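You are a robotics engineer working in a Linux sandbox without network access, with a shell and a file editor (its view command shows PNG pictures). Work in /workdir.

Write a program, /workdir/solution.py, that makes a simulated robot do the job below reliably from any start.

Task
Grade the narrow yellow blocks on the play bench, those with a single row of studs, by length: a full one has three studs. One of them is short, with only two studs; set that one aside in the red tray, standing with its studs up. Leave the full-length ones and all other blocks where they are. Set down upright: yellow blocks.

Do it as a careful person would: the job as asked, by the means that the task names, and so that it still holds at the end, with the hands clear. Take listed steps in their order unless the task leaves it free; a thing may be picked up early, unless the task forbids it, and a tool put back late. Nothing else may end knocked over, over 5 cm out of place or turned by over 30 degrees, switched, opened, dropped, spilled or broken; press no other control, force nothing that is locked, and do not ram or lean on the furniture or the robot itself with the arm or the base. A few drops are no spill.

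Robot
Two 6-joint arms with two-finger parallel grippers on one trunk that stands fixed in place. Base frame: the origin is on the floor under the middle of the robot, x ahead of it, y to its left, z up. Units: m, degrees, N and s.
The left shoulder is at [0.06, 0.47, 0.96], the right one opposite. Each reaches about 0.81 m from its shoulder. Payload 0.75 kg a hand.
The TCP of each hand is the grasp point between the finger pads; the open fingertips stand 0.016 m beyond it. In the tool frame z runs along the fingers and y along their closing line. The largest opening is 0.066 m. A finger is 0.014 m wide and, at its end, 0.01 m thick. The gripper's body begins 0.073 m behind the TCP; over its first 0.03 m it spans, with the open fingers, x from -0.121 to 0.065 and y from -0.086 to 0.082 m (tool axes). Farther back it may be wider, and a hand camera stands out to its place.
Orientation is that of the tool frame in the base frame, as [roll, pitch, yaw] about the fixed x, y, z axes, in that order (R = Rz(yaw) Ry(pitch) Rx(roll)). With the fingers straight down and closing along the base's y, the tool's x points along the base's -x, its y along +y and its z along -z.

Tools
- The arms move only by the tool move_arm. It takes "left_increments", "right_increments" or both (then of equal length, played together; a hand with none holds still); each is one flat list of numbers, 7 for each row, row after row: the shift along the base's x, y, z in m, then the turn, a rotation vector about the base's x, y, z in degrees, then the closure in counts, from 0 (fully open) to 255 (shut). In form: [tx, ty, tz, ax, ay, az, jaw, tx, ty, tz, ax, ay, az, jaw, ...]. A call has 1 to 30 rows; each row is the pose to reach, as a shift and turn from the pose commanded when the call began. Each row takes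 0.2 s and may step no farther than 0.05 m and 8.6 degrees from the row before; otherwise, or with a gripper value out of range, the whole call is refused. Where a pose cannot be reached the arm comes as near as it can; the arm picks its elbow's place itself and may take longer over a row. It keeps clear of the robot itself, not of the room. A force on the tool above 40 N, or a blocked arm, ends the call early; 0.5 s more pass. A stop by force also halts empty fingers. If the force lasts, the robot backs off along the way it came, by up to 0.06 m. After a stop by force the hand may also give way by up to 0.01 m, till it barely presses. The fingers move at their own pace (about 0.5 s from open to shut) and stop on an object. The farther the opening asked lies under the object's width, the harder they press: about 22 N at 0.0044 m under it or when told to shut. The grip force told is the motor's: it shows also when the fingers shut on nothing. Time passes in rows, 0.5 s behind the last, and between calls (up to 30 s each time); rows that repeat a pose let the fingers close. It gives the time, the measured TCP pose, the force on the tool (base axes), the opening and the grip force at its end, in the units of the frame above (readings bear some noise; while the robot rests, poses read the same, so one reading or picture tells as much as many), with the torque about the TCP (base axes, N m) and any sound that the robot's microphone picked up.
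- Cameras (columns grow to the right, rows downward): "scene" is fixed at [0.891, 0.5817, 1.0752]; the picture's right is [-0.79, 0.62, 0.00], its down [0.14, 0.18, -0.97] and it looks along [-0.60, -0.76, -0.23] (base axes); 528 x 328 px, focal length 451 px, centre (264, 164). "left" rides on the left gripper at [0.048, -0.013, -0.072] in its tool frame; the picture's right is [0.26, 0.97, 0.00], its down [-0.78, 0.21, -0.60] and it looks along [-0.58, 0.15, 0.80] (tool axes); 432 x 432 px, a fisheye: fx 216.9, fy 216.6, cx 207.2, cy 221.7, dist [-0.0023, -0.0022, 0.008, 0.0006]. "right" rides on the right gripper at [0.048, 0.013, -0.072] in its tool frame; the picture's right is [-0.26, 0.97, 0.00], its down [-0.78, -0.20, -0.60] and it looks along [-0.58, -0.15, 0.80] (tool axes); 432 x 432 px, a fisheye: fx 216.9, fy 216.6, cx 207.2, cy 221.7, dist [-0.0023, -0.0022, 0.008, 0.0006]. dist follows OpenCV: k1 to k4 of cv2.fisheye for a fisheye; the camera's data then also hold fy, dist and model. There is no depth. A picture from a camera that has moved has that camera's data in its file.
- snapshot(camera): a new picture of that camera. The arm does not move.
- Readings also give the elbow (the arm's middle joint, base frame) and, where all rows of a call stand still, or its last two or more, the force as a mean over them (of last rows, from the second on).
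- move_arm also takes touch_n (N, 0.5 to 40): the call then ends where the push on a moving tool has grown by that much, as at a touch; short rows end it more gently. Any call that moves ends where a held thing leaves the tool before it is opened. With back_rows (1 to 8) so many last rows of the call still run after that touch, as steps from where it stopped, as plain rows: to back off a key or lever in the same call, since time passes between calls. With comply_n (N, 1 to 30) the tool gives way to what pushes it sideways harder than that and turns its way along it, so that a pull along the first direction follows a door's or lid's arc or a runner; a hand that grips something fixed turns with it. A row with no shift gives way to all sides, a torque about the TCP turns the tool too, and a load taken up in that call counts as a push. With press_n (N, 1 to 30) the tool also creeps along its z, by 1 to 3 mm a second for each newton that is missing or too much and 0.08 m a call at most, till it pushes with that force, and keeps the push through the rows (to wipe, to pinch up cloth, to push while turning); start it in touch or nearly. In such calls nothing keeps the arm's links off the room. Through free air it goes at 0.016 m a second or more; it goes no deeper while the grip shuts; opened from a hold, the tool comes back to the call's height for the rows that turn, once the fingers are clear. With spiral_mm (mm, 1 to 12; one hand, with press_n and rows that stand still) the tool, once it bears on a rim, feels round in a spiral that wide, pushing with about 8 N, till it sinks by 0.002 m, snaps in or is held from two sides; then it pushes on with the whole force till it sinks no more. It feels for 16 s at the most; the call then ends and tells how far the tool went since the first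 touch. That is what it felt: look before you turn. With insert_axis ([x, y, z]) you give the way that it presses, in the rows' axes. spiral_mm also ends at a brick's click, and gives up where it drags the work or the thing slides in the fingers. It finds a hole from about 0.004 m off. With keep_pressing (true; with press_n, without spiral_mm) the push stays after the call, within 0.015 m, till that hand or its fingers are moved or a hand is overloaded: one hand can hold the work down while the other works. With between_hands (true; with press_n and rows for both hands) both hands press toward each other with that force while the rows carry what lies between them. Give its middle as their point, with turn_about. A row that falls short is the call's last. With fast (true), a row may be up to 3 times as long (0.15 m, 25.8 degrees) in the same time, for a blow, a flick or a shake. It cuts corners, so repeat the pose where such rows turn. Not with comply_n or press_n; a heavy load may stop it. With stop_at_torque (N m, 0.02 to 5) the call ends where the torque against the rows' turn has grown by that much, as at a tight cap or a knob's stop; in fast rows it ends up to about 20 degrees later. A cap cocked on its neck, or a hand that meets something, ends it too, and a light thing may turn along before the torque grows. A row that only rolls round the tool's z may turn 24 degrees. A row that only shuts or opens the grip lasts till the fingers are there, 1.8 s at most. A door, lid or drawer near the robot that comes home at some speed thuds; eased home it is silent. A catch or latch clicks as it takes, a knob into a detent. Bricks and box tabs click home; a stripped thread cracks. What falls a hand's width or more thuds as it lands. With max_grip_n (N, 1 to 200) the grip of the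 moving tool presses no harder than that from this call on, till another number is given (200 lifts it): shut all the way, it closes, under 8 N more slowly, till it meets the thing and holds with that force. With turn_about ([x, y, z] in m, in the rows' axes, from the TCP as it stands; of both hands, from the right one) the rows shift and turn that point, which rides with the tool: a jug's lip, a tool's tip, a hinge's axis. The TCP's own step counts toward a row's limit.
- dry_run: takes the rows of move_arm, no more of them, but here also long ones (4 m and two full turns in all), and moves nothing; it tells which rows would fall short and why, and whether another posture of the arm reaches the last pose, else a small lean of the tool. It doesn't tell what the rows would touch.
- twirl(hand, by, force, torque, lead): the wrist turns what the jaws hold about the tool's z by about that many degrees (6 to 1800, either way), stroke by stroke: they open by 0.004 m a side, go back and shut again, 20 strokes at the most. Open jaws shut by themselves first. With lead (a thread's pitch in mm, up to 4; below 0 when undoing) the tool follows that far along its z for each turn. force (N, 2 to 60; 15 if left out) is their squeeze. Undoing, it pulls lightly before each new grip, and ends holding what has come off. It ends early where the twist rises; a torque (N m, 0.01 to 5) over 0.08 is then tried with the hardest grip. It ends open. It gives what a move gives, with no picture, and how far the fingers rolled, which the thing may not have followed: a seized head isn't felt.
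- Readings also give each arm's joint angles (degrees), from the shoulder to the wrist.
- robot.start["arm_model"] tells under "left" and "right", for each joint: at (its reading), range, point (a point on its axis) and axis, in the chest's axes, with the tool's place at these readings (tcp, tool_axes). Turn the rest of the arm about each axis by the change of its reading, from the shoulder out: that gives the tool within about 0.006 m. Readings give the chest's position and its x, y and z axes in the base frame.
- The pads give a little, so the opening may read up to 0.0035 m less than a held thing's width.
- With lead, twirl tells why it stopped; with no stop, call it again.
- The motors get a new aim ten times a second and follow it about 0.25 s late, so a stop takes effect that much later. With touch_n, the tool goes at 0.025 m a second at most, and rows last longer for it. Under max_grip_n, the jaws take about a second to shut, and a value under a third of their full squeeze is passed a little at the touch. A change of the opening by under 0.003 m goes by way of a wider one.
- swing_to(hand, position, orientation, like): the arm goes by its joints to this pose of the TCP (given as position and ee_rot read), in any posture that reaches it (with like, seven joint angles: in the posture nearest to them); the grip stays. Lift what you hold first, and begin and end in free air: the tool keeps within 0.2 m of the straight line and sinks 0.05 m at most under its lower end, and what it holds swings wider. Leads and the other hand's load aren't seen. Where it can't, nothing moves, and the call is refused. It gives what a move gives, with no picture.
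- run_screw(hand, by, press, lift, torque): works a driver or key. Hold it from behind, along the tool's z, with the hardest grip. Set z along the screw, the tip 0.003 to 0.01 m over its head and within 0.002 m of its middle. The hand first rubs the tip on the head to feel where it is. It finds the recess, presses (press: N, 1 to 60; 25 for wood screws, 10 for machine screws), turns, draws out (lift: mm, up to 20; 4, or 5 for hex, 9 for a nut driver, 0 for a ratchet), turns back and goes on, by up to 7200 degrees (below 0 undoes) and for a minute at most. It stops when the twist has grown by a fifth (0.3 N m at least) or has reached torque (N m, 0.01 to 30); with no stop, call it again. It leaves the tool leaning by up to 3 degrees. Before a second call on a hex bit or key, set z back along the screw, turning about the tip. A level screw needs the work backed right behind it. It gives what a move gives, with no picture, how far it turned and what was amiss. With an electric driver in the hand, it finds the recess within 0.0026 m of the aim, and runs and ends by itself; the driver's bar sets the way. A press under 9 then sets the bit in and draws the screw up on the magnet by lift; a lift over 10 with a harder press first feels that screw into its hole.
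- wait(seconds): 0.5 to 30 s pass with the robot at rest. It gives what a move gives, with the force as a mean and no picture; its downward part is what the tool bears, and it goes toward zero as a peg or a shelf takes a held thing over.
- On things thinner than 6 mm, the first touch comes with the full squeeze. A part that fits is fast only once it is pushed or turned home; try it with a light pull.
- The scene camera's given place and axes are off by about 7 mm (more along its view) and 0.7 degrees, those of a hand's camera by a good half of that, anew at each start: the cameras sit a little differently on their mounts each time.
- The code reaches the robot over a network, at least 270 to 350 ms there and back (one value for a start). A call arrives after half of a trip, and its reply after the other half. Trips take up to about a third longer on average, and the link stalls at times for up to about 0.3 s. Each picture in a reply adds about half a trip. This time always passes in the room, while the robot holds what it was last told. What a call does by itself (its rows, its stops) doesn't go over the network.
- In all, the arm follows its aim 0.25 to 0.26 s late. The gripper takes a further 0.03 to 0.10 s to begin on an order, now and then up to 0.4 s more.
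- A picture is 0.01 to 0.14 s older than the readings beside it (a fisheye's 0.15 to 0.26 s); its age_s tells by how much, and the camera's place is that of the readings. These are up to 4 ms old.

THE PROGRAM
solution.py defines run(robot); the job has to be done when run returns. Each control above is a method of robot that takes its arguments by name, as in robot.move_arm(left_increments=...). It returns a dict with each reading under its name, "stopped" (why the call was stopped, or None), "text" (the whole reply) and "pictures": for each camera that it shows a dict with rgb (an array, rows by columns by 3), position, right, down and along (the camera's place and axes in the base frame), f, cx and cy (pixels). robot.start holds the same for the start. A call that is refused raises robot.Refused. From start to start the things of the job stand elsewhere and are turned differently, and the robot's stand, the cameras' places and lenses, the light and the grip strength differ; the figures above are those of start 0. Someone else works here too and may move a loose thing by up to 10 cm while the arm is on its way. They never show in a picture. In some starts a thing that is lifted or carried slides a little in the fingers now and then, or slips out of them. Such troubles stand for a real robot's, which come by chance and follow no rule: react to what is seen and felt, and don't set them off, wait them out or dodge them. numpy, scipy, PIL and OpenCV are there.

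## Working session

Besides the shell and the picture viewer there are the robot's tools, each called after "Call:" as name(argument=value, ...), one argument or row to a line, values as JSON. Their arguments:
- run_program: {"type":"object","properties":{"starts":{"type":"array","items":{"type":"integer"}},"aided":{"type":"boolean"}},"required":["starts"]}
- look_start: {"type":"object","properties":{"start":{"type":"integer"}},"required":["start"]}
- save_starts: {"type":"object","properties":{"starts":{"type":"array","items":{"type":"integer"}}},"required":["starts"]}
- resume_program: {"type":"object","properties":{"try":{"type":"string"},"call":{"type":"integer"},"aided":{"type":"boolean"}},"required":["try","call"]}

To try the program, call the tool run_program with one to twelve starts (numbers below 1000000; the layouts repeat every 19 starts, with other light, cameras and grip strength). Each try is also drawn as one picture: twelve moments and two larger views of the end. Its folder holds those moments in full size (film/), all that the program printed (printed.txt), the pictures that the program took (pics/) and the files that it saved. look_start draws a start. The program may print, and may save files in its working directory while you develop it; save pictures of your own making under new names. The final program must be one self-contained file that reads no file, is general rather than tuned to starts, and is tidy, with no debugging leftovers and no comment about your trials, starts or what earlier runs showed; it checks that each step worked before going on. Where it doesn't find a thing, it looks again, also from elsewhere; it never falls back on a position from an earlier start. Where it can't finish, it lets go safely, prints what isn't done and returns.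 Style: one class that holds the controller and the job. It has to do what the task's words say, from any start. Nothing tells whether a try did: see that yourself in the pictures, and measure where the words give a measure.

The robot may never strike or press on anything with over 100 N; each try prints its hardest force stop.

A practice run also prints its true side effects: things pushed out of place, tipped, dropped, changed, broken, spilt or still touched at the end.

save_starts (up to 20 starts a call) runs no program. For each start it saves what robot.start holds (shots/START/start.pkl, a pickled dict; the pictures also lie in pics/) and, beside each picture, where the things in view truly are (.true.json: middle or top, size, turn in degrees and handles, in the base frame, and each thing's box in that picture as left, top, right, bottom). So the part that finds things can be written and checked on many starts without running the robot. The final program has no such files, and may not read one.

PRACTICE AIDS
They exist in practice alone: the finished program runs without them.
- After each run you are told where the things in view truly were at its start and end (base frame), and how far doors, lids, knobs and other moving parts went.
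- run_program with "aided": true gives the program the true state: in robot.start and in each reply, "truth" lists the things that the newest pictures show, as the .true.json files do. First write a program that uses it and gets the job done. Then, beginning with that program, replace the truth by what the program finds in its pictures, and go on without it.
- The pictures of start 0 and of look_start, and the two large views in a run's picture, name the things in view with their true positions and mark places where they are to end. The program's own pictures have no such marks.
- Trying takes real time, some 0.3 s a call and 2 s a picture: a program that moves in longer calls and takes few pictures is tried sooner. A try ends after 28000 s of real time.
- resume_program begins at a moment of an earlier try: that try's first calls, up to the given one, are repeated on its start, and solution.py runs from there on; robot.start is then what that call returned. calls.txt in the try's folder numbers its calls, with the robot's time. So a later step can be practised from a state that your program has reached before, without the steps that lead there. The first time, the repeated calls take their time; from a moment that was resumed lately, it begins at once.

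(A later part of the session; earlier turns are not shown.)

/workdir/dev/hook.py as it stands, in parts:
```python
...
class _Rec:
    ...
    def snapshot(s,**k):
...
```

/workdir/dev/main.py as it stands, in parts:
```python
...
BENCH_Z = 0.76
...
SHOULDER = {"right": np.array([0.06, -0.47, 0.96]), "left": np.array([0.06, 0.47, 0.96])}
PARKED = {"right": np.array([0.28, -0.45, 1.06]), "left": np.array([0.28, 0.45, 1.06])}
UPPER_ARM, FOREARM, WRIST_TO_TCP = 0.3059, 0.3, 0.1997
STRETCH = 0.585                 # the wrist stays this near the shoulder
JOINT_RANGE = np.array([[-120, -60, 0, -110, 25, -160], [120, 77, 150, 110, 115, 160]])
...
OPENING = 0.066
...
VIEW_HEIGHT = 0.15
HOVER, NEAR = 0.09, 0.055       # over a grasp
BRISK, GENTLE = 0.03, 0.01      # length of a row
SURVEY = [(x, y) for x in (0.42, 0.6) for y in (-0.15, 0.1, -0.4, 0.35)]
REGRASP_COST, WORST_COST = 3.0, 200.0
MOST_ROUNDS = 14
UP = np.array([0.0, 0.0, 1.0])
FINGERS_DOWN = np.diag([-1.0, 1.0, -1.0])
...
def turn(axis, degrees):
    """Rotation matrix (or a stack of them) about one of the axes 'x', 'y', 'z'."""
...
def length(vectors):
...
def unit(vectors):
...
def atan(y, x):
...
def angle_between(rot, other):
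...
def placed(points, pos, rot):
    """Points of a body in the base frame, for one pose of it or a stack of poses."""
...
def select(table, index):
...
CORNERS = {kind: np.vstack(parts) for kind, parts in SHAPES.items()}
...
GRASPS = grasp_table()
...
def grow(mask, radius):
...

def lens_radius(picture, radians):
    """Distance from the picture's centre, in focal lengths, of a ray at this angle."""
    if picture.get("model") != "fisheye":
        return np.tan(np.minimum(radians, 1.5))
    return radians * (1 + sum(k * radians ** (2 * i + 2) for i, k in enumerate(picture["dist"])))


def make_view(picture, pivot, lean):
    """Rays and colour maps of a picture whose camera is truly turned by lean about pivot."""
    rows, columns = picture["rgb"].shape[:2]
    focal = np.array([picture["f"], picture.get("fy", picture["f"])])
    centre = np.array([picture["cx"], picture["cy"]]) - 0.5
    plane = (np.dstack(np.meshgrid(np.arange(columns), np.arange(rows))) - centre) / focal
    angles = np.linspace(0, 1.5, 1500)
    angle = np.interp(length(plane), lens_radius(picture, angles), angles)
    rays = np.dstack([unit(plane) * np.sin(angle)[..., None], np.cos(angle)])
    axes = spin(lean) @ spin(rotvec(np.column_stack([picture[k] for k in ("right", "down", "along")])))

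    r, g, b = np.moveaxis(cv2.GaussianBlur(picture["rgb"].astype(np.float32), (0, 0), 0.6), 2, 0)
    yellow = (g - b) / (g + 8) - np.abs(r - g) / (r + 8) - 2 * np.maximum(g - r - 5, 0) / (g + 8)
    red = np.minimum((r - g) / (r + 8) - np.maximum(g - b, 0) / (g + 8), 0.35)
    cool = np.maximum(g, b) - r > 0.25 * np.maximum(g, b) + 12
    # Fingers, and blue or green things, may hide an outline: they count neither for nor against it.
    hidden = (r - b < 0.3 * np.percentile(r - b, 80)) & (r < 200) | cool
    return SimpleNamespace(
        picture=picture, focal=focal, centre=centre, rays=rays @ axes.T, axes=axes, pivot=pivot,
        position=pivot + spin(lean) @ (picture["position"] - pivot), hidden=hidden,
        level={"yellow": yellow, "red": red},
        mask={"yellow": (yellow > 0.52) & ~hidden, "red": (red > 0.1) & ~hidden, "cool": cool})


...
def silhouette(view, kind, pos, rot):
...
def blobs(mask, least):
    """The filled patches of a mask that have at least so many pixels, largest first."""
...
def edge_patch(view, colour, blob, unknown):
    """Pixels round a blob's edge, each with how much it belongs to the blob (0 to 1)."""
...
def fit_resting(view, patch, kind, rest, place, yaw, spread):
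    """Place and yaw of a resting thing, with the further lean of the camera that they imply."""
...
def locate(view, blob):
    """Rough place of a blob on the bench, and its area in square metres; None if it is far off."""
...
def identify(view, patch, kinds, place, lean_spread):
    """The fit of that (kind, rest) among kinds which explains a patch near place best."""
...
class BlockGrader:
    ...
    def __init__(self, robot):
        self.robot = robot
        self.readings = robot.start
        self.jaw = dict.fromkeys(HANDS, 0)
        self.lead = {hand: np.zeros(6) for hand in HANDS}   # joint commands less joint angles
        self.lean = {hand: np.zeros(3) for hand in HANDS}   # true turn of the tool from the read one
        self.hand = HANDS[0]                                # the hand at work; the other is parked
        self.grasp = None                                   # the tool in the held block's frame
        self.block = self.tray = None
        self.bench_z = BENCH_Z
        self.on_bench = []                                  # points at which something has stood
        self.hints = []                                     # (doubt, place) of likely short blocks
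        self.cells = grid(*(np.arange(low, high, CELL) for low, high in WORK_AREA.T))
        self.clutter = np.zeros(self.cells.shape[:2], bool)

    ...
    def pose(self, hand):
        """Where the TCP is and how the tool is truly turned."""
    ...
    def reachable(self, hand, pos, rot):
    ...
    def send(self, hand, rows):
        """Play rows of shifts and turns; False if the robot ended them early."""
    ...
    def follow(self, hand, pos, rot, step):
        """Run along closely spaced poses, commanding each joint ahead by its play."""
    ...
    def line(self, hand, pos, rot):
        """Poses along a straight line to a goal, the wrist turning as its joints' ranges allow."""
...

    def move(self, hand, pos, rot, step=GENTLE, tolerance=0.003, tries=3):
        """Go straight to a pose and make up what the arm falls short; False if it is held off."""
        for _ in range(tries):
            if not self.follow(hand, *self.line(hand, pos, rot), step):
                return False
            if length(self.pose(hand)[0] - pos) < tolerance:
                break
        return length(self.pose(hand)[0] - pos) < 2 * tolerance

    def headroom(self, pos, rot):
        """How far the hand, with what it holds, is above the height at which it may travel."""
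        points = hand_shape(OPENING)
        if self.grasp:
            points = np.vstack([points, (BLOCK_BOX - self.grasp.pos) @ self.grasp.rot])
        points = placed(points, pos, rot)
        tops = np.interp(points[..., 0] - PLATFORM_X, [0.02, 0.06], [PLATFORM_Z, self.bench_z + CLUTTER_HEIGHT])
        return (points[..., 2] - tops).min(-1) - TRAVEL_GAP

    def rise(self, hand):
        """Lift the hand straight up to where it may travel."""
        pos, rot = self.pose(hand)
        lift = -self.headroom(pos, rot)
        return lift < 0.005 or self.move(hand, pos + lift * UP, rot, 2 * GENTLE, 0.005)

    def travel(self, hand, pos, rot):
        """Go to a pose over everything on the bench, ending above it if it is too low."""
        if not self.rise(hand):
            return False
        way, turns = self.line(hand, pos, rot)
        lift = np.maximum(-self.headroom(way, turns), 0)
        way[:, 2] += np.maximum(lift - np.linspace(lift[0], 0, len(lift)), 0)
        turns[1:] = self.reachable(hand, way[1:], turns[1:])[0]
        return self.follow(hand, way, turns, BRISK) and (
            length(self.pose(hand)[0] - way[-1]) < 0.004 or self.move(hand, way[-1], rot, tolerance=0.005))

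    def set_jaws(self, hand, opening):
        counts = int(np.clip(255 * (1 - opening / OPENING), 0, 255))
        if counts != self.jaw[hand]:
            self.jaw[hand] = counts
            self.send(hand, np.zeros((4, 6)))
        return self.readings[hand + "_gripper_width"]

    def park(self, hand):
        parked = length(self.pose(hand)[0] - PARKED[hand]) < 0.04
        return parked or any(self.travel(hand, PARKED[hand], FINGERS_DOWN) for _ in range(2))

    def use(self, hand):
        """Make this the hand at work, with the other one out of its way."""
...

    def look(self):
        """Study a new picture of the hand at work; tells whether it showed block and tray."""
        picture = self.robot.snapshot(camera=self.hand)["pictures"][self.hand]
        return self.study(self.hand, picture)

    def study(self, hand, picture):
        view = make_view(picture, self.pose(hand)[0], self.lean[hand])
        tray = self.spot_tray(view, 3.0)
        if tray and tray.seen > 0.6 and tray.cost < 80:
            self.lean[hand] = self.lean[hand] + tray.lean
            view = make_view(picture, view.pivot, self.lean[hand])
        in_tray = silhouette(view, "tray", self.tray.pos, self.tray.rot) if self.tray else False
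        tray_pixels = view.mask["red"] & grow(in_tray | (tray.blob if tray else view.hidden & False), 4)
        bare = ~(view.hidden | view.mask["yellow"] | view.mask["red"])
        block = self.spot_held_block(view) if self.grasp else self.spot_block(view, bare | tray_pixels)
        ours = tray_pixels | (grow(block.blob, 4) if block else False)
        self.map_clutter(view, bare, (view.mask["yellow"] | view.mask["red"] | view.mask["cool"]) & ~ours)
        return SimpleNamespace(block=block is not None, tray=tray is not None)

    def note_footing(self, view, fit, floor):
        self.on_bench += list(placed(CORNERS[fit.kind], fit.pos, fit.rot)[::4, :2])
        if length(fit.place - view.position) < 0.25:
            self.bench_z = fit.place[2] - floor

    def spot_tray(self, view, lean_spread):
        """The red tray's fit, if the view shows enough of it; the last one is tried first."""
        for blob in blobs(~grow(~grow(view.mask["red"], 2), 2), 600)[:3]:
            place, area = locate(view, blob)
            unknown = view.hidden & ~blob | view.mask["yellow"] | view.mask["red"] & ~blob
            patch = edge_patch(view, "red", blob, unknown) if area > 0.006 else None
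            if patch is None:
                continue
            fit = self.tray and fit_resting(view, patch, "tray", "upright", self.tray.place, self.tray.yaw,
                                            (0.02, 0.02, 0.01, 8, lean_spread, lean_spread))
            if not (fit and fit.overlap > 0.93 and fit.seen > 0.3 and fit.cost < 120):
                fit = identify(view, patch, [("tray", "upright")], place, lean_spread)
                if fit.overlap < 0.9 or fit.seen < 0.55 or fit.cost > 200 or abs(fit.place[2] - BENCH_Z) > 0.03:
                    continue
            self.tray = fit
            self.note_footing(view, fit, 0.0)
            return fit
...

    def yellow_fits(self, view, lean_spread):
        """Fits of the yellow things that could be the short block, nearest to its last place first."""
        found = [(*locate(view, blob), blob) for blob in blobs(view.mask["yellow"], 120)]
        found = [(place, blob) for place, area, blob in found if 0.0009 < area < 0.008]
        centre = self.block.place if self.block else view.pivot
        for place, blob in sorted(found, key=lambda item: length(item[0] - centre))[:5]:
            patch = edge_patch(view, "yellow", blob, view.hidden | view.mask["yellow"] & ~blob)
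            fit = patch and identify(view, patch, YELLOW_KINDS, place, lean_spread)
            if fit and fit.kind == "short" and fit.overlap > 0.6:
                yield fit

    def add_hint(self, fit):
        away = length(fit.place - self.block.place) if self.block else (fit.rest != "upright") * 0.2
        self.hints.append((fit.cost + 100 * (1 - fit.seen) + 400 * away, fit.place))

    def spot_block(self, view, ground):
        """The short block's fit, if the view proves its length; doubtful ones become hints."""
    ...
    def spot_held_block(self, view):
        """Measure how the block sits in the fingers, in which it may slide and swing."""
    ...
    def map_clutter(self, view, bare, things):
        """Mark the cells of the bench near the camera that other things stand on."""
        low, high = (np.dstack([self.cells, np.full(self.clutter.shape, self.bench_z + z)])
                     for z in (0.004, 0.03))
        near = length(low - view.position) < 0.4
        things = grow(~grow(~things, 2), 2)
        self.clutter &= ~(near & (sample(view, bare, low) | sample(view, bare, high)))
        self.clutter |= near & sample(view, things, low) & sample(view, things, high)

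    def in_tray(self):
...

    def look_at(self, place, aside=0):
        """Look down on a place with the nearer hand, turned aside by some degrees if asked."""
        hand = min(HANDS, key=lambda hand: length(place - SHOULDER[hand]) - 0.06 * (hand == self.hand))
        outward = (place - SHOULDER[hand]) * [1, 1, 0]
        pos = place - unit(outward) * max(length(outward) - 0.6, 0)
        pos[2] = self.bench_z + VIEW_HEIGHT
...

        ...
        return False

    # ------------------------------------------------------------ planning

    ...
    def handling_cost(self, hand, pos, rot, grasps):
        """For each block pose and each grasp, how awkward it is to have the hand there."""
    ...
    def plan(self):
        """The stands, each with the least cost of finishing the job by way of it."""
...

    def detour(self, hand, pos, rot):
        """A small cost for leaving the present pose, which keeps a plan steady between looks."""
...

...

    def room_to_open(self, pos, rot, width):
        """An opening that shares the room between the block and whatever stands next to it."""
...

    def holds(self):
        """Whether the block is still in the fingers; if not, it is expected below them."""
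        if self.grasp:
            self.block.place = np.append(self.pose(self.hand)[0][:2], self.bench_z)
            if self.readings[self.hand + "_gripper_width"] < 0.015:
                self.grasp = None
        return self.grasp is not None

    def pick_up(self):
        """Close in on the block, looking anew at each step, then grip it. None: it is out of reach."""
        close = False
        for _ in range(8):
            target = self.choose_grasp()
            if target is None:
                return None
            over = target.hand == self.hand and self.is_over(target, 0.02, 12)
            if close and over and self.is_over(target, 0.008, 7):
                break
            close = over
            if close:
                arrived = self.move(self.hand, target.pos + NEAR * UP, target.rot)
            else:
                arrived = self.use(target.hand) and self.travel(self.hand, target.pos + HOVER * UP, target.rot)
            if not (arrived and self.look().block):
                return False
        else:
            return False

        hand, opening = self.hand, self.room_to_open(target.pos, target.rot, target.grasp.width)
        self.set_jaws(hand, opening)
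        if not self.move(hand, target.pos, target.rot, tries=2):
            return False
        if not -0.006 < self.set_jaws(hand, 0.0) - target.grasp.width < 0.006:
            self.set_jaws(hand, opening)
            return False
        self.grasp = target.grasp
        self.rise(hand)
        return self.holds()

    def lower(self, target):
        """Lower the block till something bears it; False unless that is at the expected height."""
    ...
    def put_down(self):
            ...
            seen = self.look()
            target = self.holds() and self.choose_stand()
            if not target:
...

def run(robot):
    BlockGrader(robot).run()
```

View /workdir/dev/sheet.png

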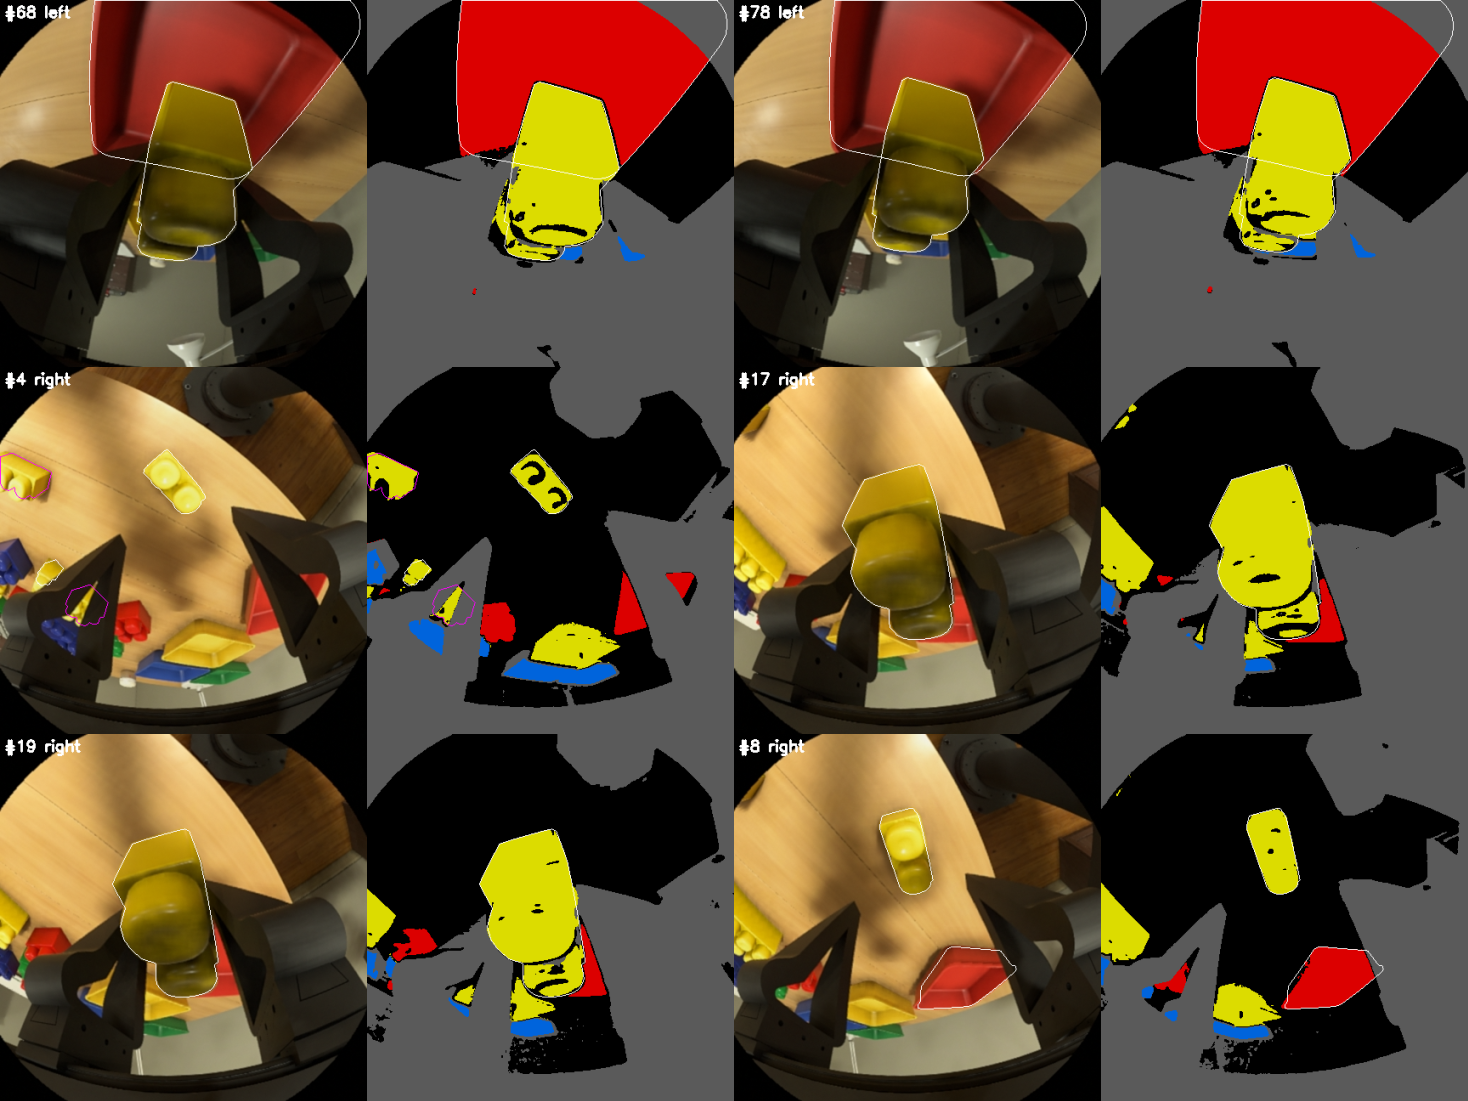

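```bash
cd /workdir; python3 - <<'E'
s=open('dev/main.py').read()
def cut(a,b,new):
    global s
    i=s.index(a); j=s.index(b,i); s=s[:i]+new+s[j:]
def rep(a,b):
    global s
    assert s.count(a)==1,(s.count(a),a); s=s.replace(a,b)
rep('STRETCH = 0.585 ','STRETCH = 0.578 ')
rep('''HOVER, NEAR = 0.09, 0.055       # over a grasp
''','')
rep('''def lens_radius(''','''def mend(mask, radius):
    """A mask with its narrow gaps closed."""
    return ~grow(~grow(mask, radius), radius)


def lens_radius(''')
rep('''        mask={"yellow": (yellow > 0.52) & ~hidden, "red": (red > 0.1) & ~hidden, "cool": cool})''',
'''        mask={"yellow": mend((yellow > 0.52) & ~hidden, 2), "red": mend((red > 0.1) & ~hidden, 2), "cool": cool})''')
rep('''        self.hints = []                                     # (doubt, place) of likely short blocks
''','''        self.hints = {"block": [], "tray": []}              # (doubt, place) worth a closer look
        self.trouble = None                                 # why the last step failed
''')
rep('''        self.grasp = None                                   # the tool in the held block's frame
''','''        self.grasp = None                                   # the tool in the held block's frame
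        self.taken_from = None                              # the tool's pose when it gripped
''')
cut('    def move(self','    def headroom','''    def move(self, hand, pos, rot, step=GENTLE, tolerance=0.003):
        """Go straight to a pose and make up what the arm falls short; False if it is held off."""
        for _ in range(3):
            ran = self.follow(hand, *self.line(hand, pos, rot), step)
            error = self.pose(hand)[0] - pos
            if ran and length(error) < tolerance:
                break
            if error[2] > 0.008 and step <= GENTLE:
                return False
        return length(error) < 2 * tolerance

''')
cut('    def rise(self','    def set_jaws','''    def rise(self, hand):
        """Lift the hand straight up to where it may travel."""
        pos, rot = self.pose(hand)
        lift = -self.headroom(pos, rot)
        return lift < 0.008 or self.move(hand, pos + (lift + 0.005) * UP, rot, 2 * GENTLE, 0.01)

    def travel(self, hand, pos, rot):
        """Go to a pose over everything on the bench, ending above it if it is too low."""
        for _ in range(3):
            if not self.rise(hand):
                return False
            way, turns = self.line(hand, pos, rot)
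            lift = np.maximum(-self.headroom(way, turns), 0)
            way[:, 2] += np.maximum(lift - np.linspace(lift[0], 0, len(lift)), 0)
            turns[1:] = self.reachable(hand, way[1:], turns[1:])[0]
            if self.follow(hand, way, turns, BRISK) and length(self.pose(hand)[0] - way[-1]) < 0.015:
                return True
        return False

''')
rep('''        return parked or any(self.travel(hand, PARKED[hand], FINGERS_DOWN) for _ in range(2))''','''        return parked or self.travel(hand, PARKED[hand], FINGERS_DOWN)''')
cut('    def look(self','    def yellow_fits','''    def look(self):
        """Study a new picture of the hand at work; returns which of block and tray it showed."""
        picture = self.robot.snapshot(camera=self.hand)["pictures"][self.hand]
        return self.study(self.hand, picture)

    def study(self, hand, picture):
        view = make_view(picture, self.pose(hand)[0], self.lean[hand])
        tray = self.spot_tray(view, 3.0)
        if tray and tray.seen > 0.7 and tray.cost < 60:
            self.lean[hand] = self.lean[hand] + tray.lean
            view = make_view(picture, view.pivot, self.lean[hand])
        of_tray = np.zeros_like(view.hidden)
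        if self.tray:
            of_tray = view.mask["red"] & grow(silhouette(view, "tray", self.tray.pos, self.tray.rot), 12)
        bare = ~(view.hidden | view.mask["yellow"] | view.mask["red"])
        block = self.spot_held_block(view) if self.grasp else self.spot_block(view, bare | of_tray)
        others = (view.mask["yellow"] | view.mask["red"] | view.mask["cool"]) & ~of_tray
        self.map_clutter(view, bare, others & ~grow(block.blob, 4) if block else others)
        return {name for name, fit in (("block", block), ("tray", tray)) if fit}

    def note_footing(self, view, fit, floor):
        self.on_bench += list(placed(CORNERS[fit.kind], fit.pos, fit.rot)[::4, :2])
        if length(fit.place - view.position) < 0.25:
            self.bench_z = fit.place[2] - floor

    def spot_tray(self, view, lean_spread):
        """The red tray's fit. A partial view can only confirm that it stands where it stood."""
        for blob in blobs(view.mask["red"], 600)[:3]:
            place, area = locate(view, blob)
            unknown = view.hidden & ~blob | view.mask["yellow"] | view.mask["red"] & ~blob
            patch = area > 0.006 and edge_patch(view, "red", blob, unknown)
            if not patch:
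                continue
            fits = [identify(view, patch, [("tray", "upright")], place, lean_spread)]
            if self.tray:
                fits += [fit_resting(view, patch, "tray", "upright", self.tray.place, self.tray.yaw, spread)
                         for spread in ((0.03, 0.03, 0.01, 15, lean_spread, lean_spread),
                                        (0.003, 0.003, 0.003, 1, 0.7, 0.7))]
            fit = min(fits, key=lambda fit: fit.cost)
            if fit.overlap > 0.9 and fit.seen > 0.55 and fit.cost < 200 and abs(fit.place[2] - BENCH_Z) < 0.03:
                self.tray = fit
                self.note_footing(view, fit, 0.0)
                return fit
            if self.tray and fits[-1].overlap > 0.92 and length(fits[-1].x[:2]) < 0.015:
                return fits[-1]
            self.hints["tray"].append((100 - 2000 * area, place))
        return None

''')
rep("self.hints.append((fit.cost","self.hints[\"block\"].append((fit.cost")
rep("        things = grow(~grow(~things, 2), 2)\n","        things = ~mend(~things, 2)\n")
cut('    def look_at(self','    # ------------------------------------------------------------ planning','''    def look_at(self, place, aside):
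        """Look down on a place with the holding or else the nearer hand, turned aside by some degrees."""
        hand = self.hand if self.grasp else min(
            HANDS, key=lambda hand: length(place - SHOULDER[hand]) - 0.06 * (hand == self.hand))
        outward = (place - SHOULDER[hand]) * [1, 1, 0]
        pos = place - unit(outward) * max(length(outward) - 0.59, 0)
        pos[2] = self.bench_z + VIEW_HEIGHT
        rot = turn("z", atan(outward[1], outward[0]) + aside) @ FINGERS_DOWN
        if self.use(hand) and self.travel(hand, pos, rot) and not self.holds():
            self.set_jaws(hand, OPENING)
        return self.look()

    def search(self, thing):
        """Look for 'block' or 'tray': where it was, where it seems to be, then all over the bench."""
        last = getattr(self, thing)
        planned = [(100 + 10 * i, np.array([*xy, BENCH_Z])) for i, xy in enumerate(SURVEY)]
        planned += [(0, last.place)] if last else []
        for aside in (0, 50):
            visited = []
            while len(visited) < 2 * len(SURVEY):
                places = [(doubt, place) for doubt, place in planned + self.hints[thing]
                          if all(length((place - other)[:2]) > 0.04 for other in visited)]
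                if not places:
                    break
                visited.append(min(places, key=lambda item: item[0])[1])
                if thing in self.look_at(visited[-1], aside):
                    self.hints[thing] = []
                    return True
        self.trouble = f"the {thing} was not found"
        return False

''')
cut('    def detour(self','    def room_to_open','''    def change(self, last, hand, pos, rot):
        """A small cost for turning the hand far, or a larger one for giving up the last target."""
        if last is None:
            return angle_between(rot, self.pose(hand)[1]) / 300
        return 3 * (hand != last.hand) + np.minimum(angle_between(rot, last.rot) / 15, 2) + np.minimum(
            length(pos - last.pos) / 0.02, 1)

    def choose_grasp(self, last):
        """Hand and tool pose with which to take the block from where it is; None if there is none."""
        stands, block = self.plan(), self.block
        pos, rot = placed(GRASPS.pos, block.pos, block.rot), block.rot @ GRASPS.rot
        targets = []
        for hand in HANDS:
            costs = (self.handling_cost(hand, block.pos[None], block.rot[None], GRASPS)[0]
                     + self.change(last, hand, pos, rot) + GRASPS.cost)
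            likely = np.argsort(costs)[:24]
            onward = self.handling_cost(hand, stands.pos, stands.rot, select(GRASPS, likely))
            targets += zip(costs[likely] + (onward + stands.total[:, None]).min(0), [hand] * len(likely), likely)
        cost, hand, g = min(targets)
        if cost > WORST_COST:
            return None
        return SimpleNamespace(hand=hand, pos=pos[g], rot=self.reachable(hand, pos[g], rot[g])[0],
                               grasp=select(GRASPS, g), needs="block", cost=cost)

    def choose_stand(self, last):
        """Where the tool is to be when it lets go of the block; None if it can do so nowhere."""
        stands, hand = self.plan(), self.hand
        pos, rot = stands.pos + stands.rot @ self.grasp.pos, stands.rot @ self.grasp.rot
        costs = (self.handling_cost(hand, stands.pos, stands.rot, select(self.grasp, None))[:, 0]
                 + self.change(last, hand, pos, rot) + stands.total)
        s = np.argmin(costs)
        if costs[s] > WORST_COST:
            return None
        return SimpleNamespace(hand=hand, pos=pos[s], rot=self.reachable(hand, pos[s], rot[s])[0],
                               rest=stands.rest[s], needs="tray" if stands.final[s] else None, cost=costs[s])

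    # ------------------------------------------------------------ handling

''')
cut('    def holds(self','def run(robot)','''    def holds(self):
        """Whether the block is in the fingers; one that has left them is expected below them."""
        if self.grasp:
            self.block.place = np.append(self.pose(self.hand)[0][:2], self.bench_z)
            if self.readings[self.hand + "_gripper_width"] < 0.015:
                self.grasp, self.trouble = None, "the block slipped out of the fingers"
        return self.grasp is not None

    def close_in(self, choose, standoff, height):
        """Bring the hand to height over a target, which is chosen anew after every look.

        A new or shifted target is first looked at from standoff back along the fingers.
        """
        target, close, carrying = None, False, self.holds()
        for _ in range(10):
            last, target = target, choose(target)
            if target is None:
                self.trouble = "no safe way to take the block on was found"
                return None
            steady = (last is not None and last.hand == target.hand and length(last.pos - target.pos) < 0.03
                      and angle_between(last.rot, target.rot) < 16)
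            pos, rot = self.pose(target.hand)
            if steady and close and length((pos - target.pos)[:2]) < 0.008 and angle_between(rot, target.rot) < 8:
                return target
            close = steady and self.move(target.hand, target.pos + height * UP, target.rot)
            if not steady and self.use(target.hand):
                self.travel(target.hand, target.pos - standoff * target.rot[:, 2], target.rot)
            if self.holds() != carrying:
                return None
            if target.needs not in self.look() | {None}:
                if not self.search(target.needs) or self.holds() != carrying:
                    return None
                target = None
        self.trouble = "the hand could not be brought into place"
        return None

    def pick_up(self):
        """Grip the block and lift it; True if it is then in the fingers."""
        target = self.close_in(self.choose_grasp, 0.1, 0.055)
        if target is None:
            return False
        hand, opening = target.hand, self.room_to_open(target.pos, target.rot, target.grasp.width)
        self.set_jaws(hand, opening)
        self.trouble = "the fingers did not close on the block"
        if not self.move(hand, target.pos, target.rot):
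            return False
        if abs(self.set_jaws(hand, 0.0) - target.grasp.width) > 0.006:
            self.set_jaws(hand, opening)
            return False
        self.grasp, self.taken_from = target.grasp, target
        self.rise(hand)
        return self.holds()

    def lower(self, target):
        """Lower the block till something bears it; False unless that is near the expected height."""
        hand, shortfall = self.hand, 0.0
        self.trouble = "the block did not come to rest where it should"
        if not self.move(hand, target.pos + 0.022 * UP, target.rot):
            return False
        for _ in range(14):
            pos, rot = self.pose(hand)
            goal = pos - 0.004 * UP
            self.follow(hand, *self.line(hand, goal, rot), GENTLE)
            if not self.holds():
                return False
            shortfall = max(shortfall + self.pose(hand)[0][2] - goal[2] - 0.001, 0)
            if shortfall > 0.005:
                self.send(hand, np.array([[0, 0, shortfall, 0, 0, 0]]))
                return True
        return False

    def let_go(self):
        width, self.grasp = self.grasp.width, None
        self.set_jaws(self.hand, self.room_to_open(*self.pose(self.hand), width))
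        self.rise(self.hand)

    def put_down(self):
        """Carry the block to its next stand and leave it there."""
        for _ in range(3):
            self.look()
            target = self.holds() and self.close_in(self.choose_stand, 0.14, 0.08)
            if not target:
                return
            if self.lower(target):
                self.block.rest = target.rest
                self.let_go()
                return
            self.rise(self.hand)

    def put_back(self):
        """Leave a block that cannot be taken on where it was picked up."""
        if self.holds():
            self.travel(self.hand, self.taken_from.pos, self.taken_from.rot)
            self.lower(self.taken_from)
        if self.holds():
            self.let_go()

    # ------------------------------------------------------------ the whole

    def glance_round(self):
        """Take from the first pictures where the tray is and where the short block may be."""
        pictures = self.robot.start["pictures"]
        view = make_view(pictures["scene"], np.array(pictures["scene"]["position"]), np.zeros(3))
        self.spot_tray(view, 0.7)
        for fit in self.yellow_fits(view, 0.7):
            self.add_hint(fit)
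        for hand in HANDS:
            self.study(hand, pictures[hand])

    def work(self):
        """Move the block on till it is seen upright in the tray; False if that cannot be done."""
        self.glance_round()
        if not (self.tray or self.search("tray")):
            return False
        for _ in range(MOST_ROUNDS):
            if not self.search("block"):
                return False
            if self.block.rest == "upright" and self.in_tray():
                return True
            if self.pick_up():
                self.put_down()
                self.put_back()
        return False

    def run(self):
        done = self.work()
        for hand in HANDS:
            self.park(hand)
        if done:
            print("Done: the short yellow block stands upright in the red tray.")
        else:
            print(f"Not done: the short yellow block does not stand in the red tray; {self.trouble}.")


''')
open('dev/main.py','w').write(s)
t=open('dev/t3.py').read()
t=t.replace("choose_grasp()","choose_grasp(None)").replace("choose_stand()","choose_stand(None)").replace("s.final","s.needs")
open('dev/t3.py','w').write(t)
E
export OMP_NUM_THREADS=1; python3 dev/t3.py; cat dev/main.py dev/hook.py > solution.py; python3 dev/rv.py 005_start0:68,78 005_start3:4,17,19,8
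```

```text
0 6.7 6.1s r[ 0  0 27] tilt+38 roll 0 gap27 -> upright [0.5  0.01] tilt+38 roll 0 gap23 | l[ 0  0 27] tilt+24 roll 2 gap19 -> TRAY [0.57 0.14] tilt+23 roll 0 gap19
1 1.2 4.0s l[ 0  0 27] tilt+23 roll 0 gap32 -> TRAY [0.34 0.14] tilt+23 roll 0 gap18
2 1.3 3.6s r[ 0  0 27] tilt+23 roll 0 gap32 -> TRAY [0.42 0.06] tilt+23 roll 0 gap17
3 3.5 6.9s r[ 0  0 27] tilt -7 roll 0 gap36 -> upright [0.42 0.01] tilt -8 roll 0 gap35 | l[ 0  0 27] tilt +7 roll 0 gap35 -> TRAY [0.48 0.2 ] tilt +7 roll 0 gap23
4 2.6 3.0s l[ 0  0 27] tilt+25 roll 4 gap29 -> TRAY [0.38 0.14] tilt+23 roll 0 gap18
5 3.6 8.4s r[ 0  0 27] tilt +7 roll 0 gap37 -> upright [ 0.44 -0.01] tilt +8 roll 1 gap36 | l[ 0  0 27] tilt+16 roll 1 gap34 -> TRAY [0.43 0.18] tilt+15 roll 0 gap24
6 3.2 8.9s r[ 0  0 27] tilt +0 roll 0 gap39 -> upright [ 0.38 -0.03] tilt +0 roll 0 gap24 | l[ 0  0 27] tilt +8 roll 1 gap23 -> TRAY [0.39 0.15] tilt +7 roll 0 gap26
7 3.2 7.0s r[ 0  0 27] tilt -7 roll 0 gap36 -> upright [ 0.42 -0.01] tilt -7 roll 0 gap36 | l[ 0  0 27] tilt +7 roll 0 gap37 -> TRAY [0.46 0.2 ] tilt +7 roll 0 gap38
8 0.7 2.0s r[ 0  0 27] tilt+15 roll 0 gap17 -> TRAY [0.4 0. ] tilt+15 roll 0 gap28
9 0.1 3.8s r[ 0  0 27] tilt +7 roll 0 gap37 -> TRAY [0.32 0.06] tilt +7 roll 0 gap25
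10 1.4 2.8s r[ 0  0 27] tilt+23 roll 0 gap32 -> TRAY [0.37 0.1 ] tilt+23 roll 0 gap17
11 11.2 2.2s r[-18   0  29] tilt+30 roll 0 gap10 -> TRAY [0.43 0.09] tilt+31 roll 0 gap12
12 0.3 3.1s l[ 0  0 27] tilt -8 roll 1 gap35 -> TRAY [0.42 0.2 ] tilt -7 roll 0 gap23
13 1.0 2.6s l[ 0  0 27] tilt+23 roll 0 gap32 -> TRAY [0.43 0.14] tilt+23 roll 0 gap18
14 3.4 4.5s r[ 0  0 27] tilt -7 roll 0 gap36 -> upright [ 0.42 -0.01] tilt -7 roll 0 gap27 | l[ 0  0 27] tilt +7 roll 0 gap21 -> TRAY [0.43 0.13] tilt +7 roll 0 gap24
15 0.1 2.0s r[ 0  0 27] tilt +7 roll 0 gap22 -> TRAY [0.37 0.02] tilt +7 roll 0 gap22
16 3.5 4.8s r[ 0  0 27] tilt +0 roll 0 gap39 -> upright [ 0.42 -0.03] tilt +0 roll 0 gap39 | l[ 0  0 27] tilt+15 roll 0 gap24 -> TRAY [0.39 0.15] tilt+15 roll 0 gap22
17 3.6 4.9s r[ 0  0 27] tilt +7 roll 0 gap37 -> upright [ 0.44 -0.01] tilt +7 roll 0 gap32 | l[ 0  0 27] tilt+15 roll 0 gap24 -> TRAY [0.4  0.16] tilt+15 roll 0 gap22
18 0.2 1.9s r[ 0  0 27] tilt +0 roll 0 gap39 -> TRAY [ 0.39 -0.  ] tilt +0 roll 0 gap23
  68 tray upright cost 138 ov 0.98 seen 0.25 size 195 [0.536 0.148 0.768] [-2.   2.7  0.5]
  68 short held cost 137 ov 0.95 seen 0.81 size 144 [0. 0. 0.] [0.]
  78 tray upright cost 129 ov 0.97 seen 0.35 size 188 [0.544 0.147 0.77 ] [0.3 3.3 0.5]
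  78 short held cost 152 ov 0.94 seen 0.75 size 139 [0. 0. 0.] [0.5]Traceback (most recent call last):
  File "/workdir/dev/rv.py", line 34, in <module>
    ims+=draw(e)
         ~~~~^^^
  File "/workdir/dev/rv.py", line 14, in draw
    res=j.study(e[1],e[2]); main.fit_outline=o
  File "/workdir/dev/main.py", line 542, in study
    block = self.spot_held_block(view) if self.grasp else self.spot_block(view, bare | of_tray)
                                                          ~~~~~~~~~~~~~~~^^^^^^^^^^^^^^^^^^^^^^
  File "/workdir/dev/main.py", line 602, in spot_block
    self.add_hint(fit)
    ~~~~~~~~~~~~~^^^^^
  File "/workdir/dev/main.py", line 588, in add_hint
    self.hints["block"].append((fit.cost + 100 * (1 - fit.seen) + 400 * away, fit.place))
    ~~~~~~~~~~^^^^^^^^^
TypeError: list indices must be integers or slices, not str
```

Call:
run_program(
  starts=[0,3,1,2,4,5],
  aided=true,
)

```text
start 0: the program ran to its end; ended at 1986 s after 589 calls; force stops 0; side effects: none; picture: runs/006_start0/film.png
truly, at the start (base frame, m): two-stud block middle [0.53, -0.188, 0.789], turned -113.0 degrees; tray red top [0.562, 0.138, 0.764], turned 165.0 degrees; sorting tray middle [0.562, 0.138, 0.785], turned 165.0 degrees; three-stud block middle [0.605, -0.34, 0.789], turned -90.0 degrees
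truly, at the end (base frame, m): two-stud block middle [0.476, 0.028, 0.789], turned -105.0 degrees; tray red top [0.562, 0.138, 0.764], turned 165.0 degrees; three-stud block middle [0.576, -0.51, 0.776], turned -90.0 degrees; three-stud block middle [0.605, -0.34, 0.789], turned -90.0 degrees
truly, parts that move: middle bench drawer slides from 0 (shut) to 360 (open) mm: 0 at the start, 0 to 0 on the way, 0 at the end; left bench drawer slides from 0 (shut) to 360 (open) mm: 0 at the start, 0 to 0 on the way, 0 at the end
Not done: the short yellow block does not stand in the red tray; the hand could not be brought into place.
calls 589 clock 1985.5 picks ['True', 'False', 'False', 'False', 'False', 'False', 'False', 'False', 'False', 'False', 'False', 'False', 'False', 'False'] lowers ['True'] stops 0

start 3: the program did not end by itself; ended at 9024 s after 2446 calls; force stops 0; side effects: none; picture: runs/006_start3/film.png
truly, at the start (base frame, m): two-stud block middle [0.422, -0.089, 0.789], turned -108.0 degrees; tray red top [0.476, 0.199, 0.764], turned 43.0 degrees; sorting tray middle [0.476, 0.199, 0.785], turned 43.0 degrees; three-stud block middle [0.505, -0.29, 0.789], turned -90.0 degrees; eight-stud block middle [0.685, -0.157, 0.789], turned -102.0 degrees; square block middle [0.691, -0.024, 0.789], turned -42.0 degrees; sorting tray middle [0.705, 0.19, 0.785], turned -91.0 degrees; three-stud block middle [0.476, -0.46, 0.776], turned -90.0 degrees; square block middle [0.677, -0.291, 0.789], turned -53.0 degrees
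truly, at the end (base frame, m): two-stud block middle [0.418, -0.015, 0.789], turned -89.0 degrees; tray red top [0.476, 0.199, 0.764], turned 43.0 degrees; three-stud block middle [0.476, -0.46, 0.776], turned -90.0 degrees; three-stud block middle [0.505, -0.29, 0.789], turned -90.0 degrees; sorting tray middle [0.476, 0.199, 0.785], turned 43.0 degrees
truly, parts that move: left bench drawer slides from 0 (shut) to 360 (open) mm: 0 at the start, 0 to 0 on the way, 0 at the end; middle bench drawer slides from 0 (shut) to 360 (open) mm: 0 at the start, 0 to 0 on the way, 0 at the end
Not done: the short yellow block does not stand in the red tray; no safe way to take the block on was found.

start 1: the program ran to its end; ended at 534 s after 229 calls; force stops 0; side effects: none; picture: runs/006_start1/film.png
truly, at the start (base frame, m): two-stud block middle [0.334, -0.119, 0.789], turned 106.0 degrees; tray red top [0.342, 0.138, 0.764], turned -53.0 degrees; sorting tray middle [0.342, 0.138, 0.785], turned -53.0 degrees; three-stud block middle [0.355, -0.29, 0.789], turned -90.0 degrees; sorting tray middle [0.555, 0.19, 0.785], turned -91.0 degrees; eight-stud block middle [0.535, -0.157, 0.789], turned -102.0 degrees; square block middle [0.541, -0.024, 0.789], turned -42.0 degrees; square block middle [0.527, -0.291, 0.789], turned -53.0 degrees; square block middle [0.649, -0.032, 0.789], turned -70.0 degrees; three-stud block middle [0.65, -0.162, 0.789], turned -127.0 degrees; three-stud block middle [0.326, -0.46, 0.776], turned -90.0 degrees; two-stud block middle [0.647, -0.264, 0.789], turned -90.0 degrees; two-stud block middle [0.543, -0.395, 0.776], turned -92.0 degrees; sorting tray middle [0.735, 0.19, 0.785], turned -89.0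 degrees
truly, at the end (base frame, m): two-stud block middle [0.338, 0.131, 0.793], turned 138.0 degrees; tray red top [0.342, 0.138, 0.764], turned -53.0 degrees; three-stud block middle [0.326, -0.46, 0.776], turned -90.0 degrees; three-stud block middle [0.355, -0.29, 0.789], turned -90.0 degrees; square block middle [0.532, -0.516, 0.789], turned -42.0 degrees; two-stud block middle [0.543, -0.395, 0.776], turned -92.0 degrees; square block middle [0.527, -0.291, 0.789], turned -53.0 degrees; eight-stud block middle [0.533, -0.64, 0.789], turned -47.0 degrees; sorting tray middle [0.342, 0.138, 0.785], turned -53.0 degrees
truly, parts that move: dial turns from 0 (shut) to 355 (open) degrees: 0 at the start, 0 to 0 on the way, 0 at the end
Done: the short yellow block stands upright in the red tray.
calls 229 clock 534.2 picks ['True', 'True', 'True'] lowers ['True', 'True', 'True'] stops 0

start 2: the program ran to its end; ended at 885 s after 277 calls; force stops 0; side effects: none; picture: runs/006_start2/film.png
truly, at the start (base frame, m): two-stud block middle [0.573, -0.26, 0.789], turned 78.0 degrees; tray red top [0.433, 0.063, 0.764], turned -170.0 degrees; sorting tray middle [0.433, 0.063, 0.785], turned -170.0 degrees; three-stud block middle [0.476, -0.61, 0.776], turned -90.0 degrees
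truly, at the end (base frame, m): two-stud block middle [0.615, -0.346, 0.789], turned 84.0 degrees; tray red top [0.433, 0.063, 0.764], turned -170.0 degrees; three-stud block middle [0.505, -0.44, 0.789], turned -90.0 degrees; three-stud block middle [0.476, -0.61, 0.776], turned -90.0 degrees
truly, parts that move: middle bench drawer slides from 0 (shut) to 360 (open) mm: 0 at the start, 0 to 0 on the way, 0 at the end; left bench drawer slides from 0 (shut) to 360 (open) mm: 0 at the start, 0 to 0 on the way, 0 at the end
Not done: the short yellow block does not stand in the red tray; the block was not found.
calls 277 clock 884.9 picks ['False'] lowers [] stops 0

start 4: the program ran to its end; ended at 187 s after 70 calls; force stops 0; side effects: none; picture: runs/006_start4/film.png
truly, at the start (base frame, m): two-stud block middle [0.333, -0.105, 0.789], turned -117.0 degrees; tray red top [0.378, 0.142, 0.764], turned -79.0 degrees; sorting tray middle [0.378, 0.142, 0.785], turned -79.0 degrees; three-stud block middle [0.405, -0.34, 0.789], turned -90.0 degrees; eight-stud block middle [0.585, -0.207, 0.789], turned -102.0 degrees; square block middle [0.591, -0.074, 0.789], turned -42.0 degrees; square block middle [0.577, -0.341, 0.789], turned -53.0 degrees; square block middle [0.699, -0.082, 0.789], turned -70.0 degrees
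truly, at the end (base frame, m): two-stud block middle [0.377, 0.132, 0.793], turned -121.0 degrees; tray red top [0.378, 0.141, 0.764], turned -79.0 degrees; three-stud block middle [0.376, -0.51, 0.776], turned -90.0 degrees; three-stud block middle [0.405, -0.34, 0.789], turned -90.0 degrees; square block middle [0.577, -0.341, 0.789], turned -53.0 degrees; two-stud block middle [0.593, -0.445, 0.776], turned -92.0 degrees; square block middle [0.582, -0.566, 0.789], turned -42.0 degrees; sorting tray middle [0.378, 0.141, 0.785], turned -79.0 degrees
Done: the short yellow block stands upright in the red tray.
calls 70 clock 186.9 picks ['True', 'True'] lowers ['True', 'True'] stops 0

start 5: the program ran to its end; ended at 228 s after 89 calls; force stops 0; side effects: none; picture: runs/006_start5/film.png
truly, at the start (base frame, m): two-stud block middle [0.47, -0.125, 0.789], turned -75.0 degrees; tray red top [0.427, 0.182, 0.764], turned 49.0 degrees; sorting tray middle [0.427, 0.182, 0.785], turned 49.0 degrees; three-stud block middle [0.455, -0.29, 0.789], turned -90.0 degrees; sorting tray middle [0.655, 0.19, 0.785], turned -91.0 degrees; square block middle [0.641, -0.024, 0.789], turned -42.0 degrees; left bench drawer middle [0.523, 0.145, 0.632], slid to 0.0 (shut 0.0, open 0.36)
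truly, at the end (base frame, m): two-stud block middle [0.423, 0.182, 0.793], turned -68.0 degrees; tray red top [0.427, 0.182, 0.764], turned 49.0 degrees; three-stud block middle [0.426, -0.46, 0.776], turned -90.0 degrees; three-stud block middle [0.455, -0.29, 0.789], turned -90.0 degrees; sorting tray middle [0.427, 0.182, 0.785], turned 49.0 degrees; square block middle [0.632, -0.516, 0.789], turned -42.0 degrees
truly, parts that move: left bench drawer slides from 0 (shut) to 360 (open) mm: 0 at the start, 0 to 0 on the way, 0 at the end; middle bench drawer slides from 0 (shut) to 360 (open) mm: 0 at the start, 0 to 0 on the way, 0 at the end
Done: the short yellow block stands upright in the red tray.
calls 89 clock 228.1 picks ['False', 'True', 'True'] lowers ['True', 'True'] stops 0
```

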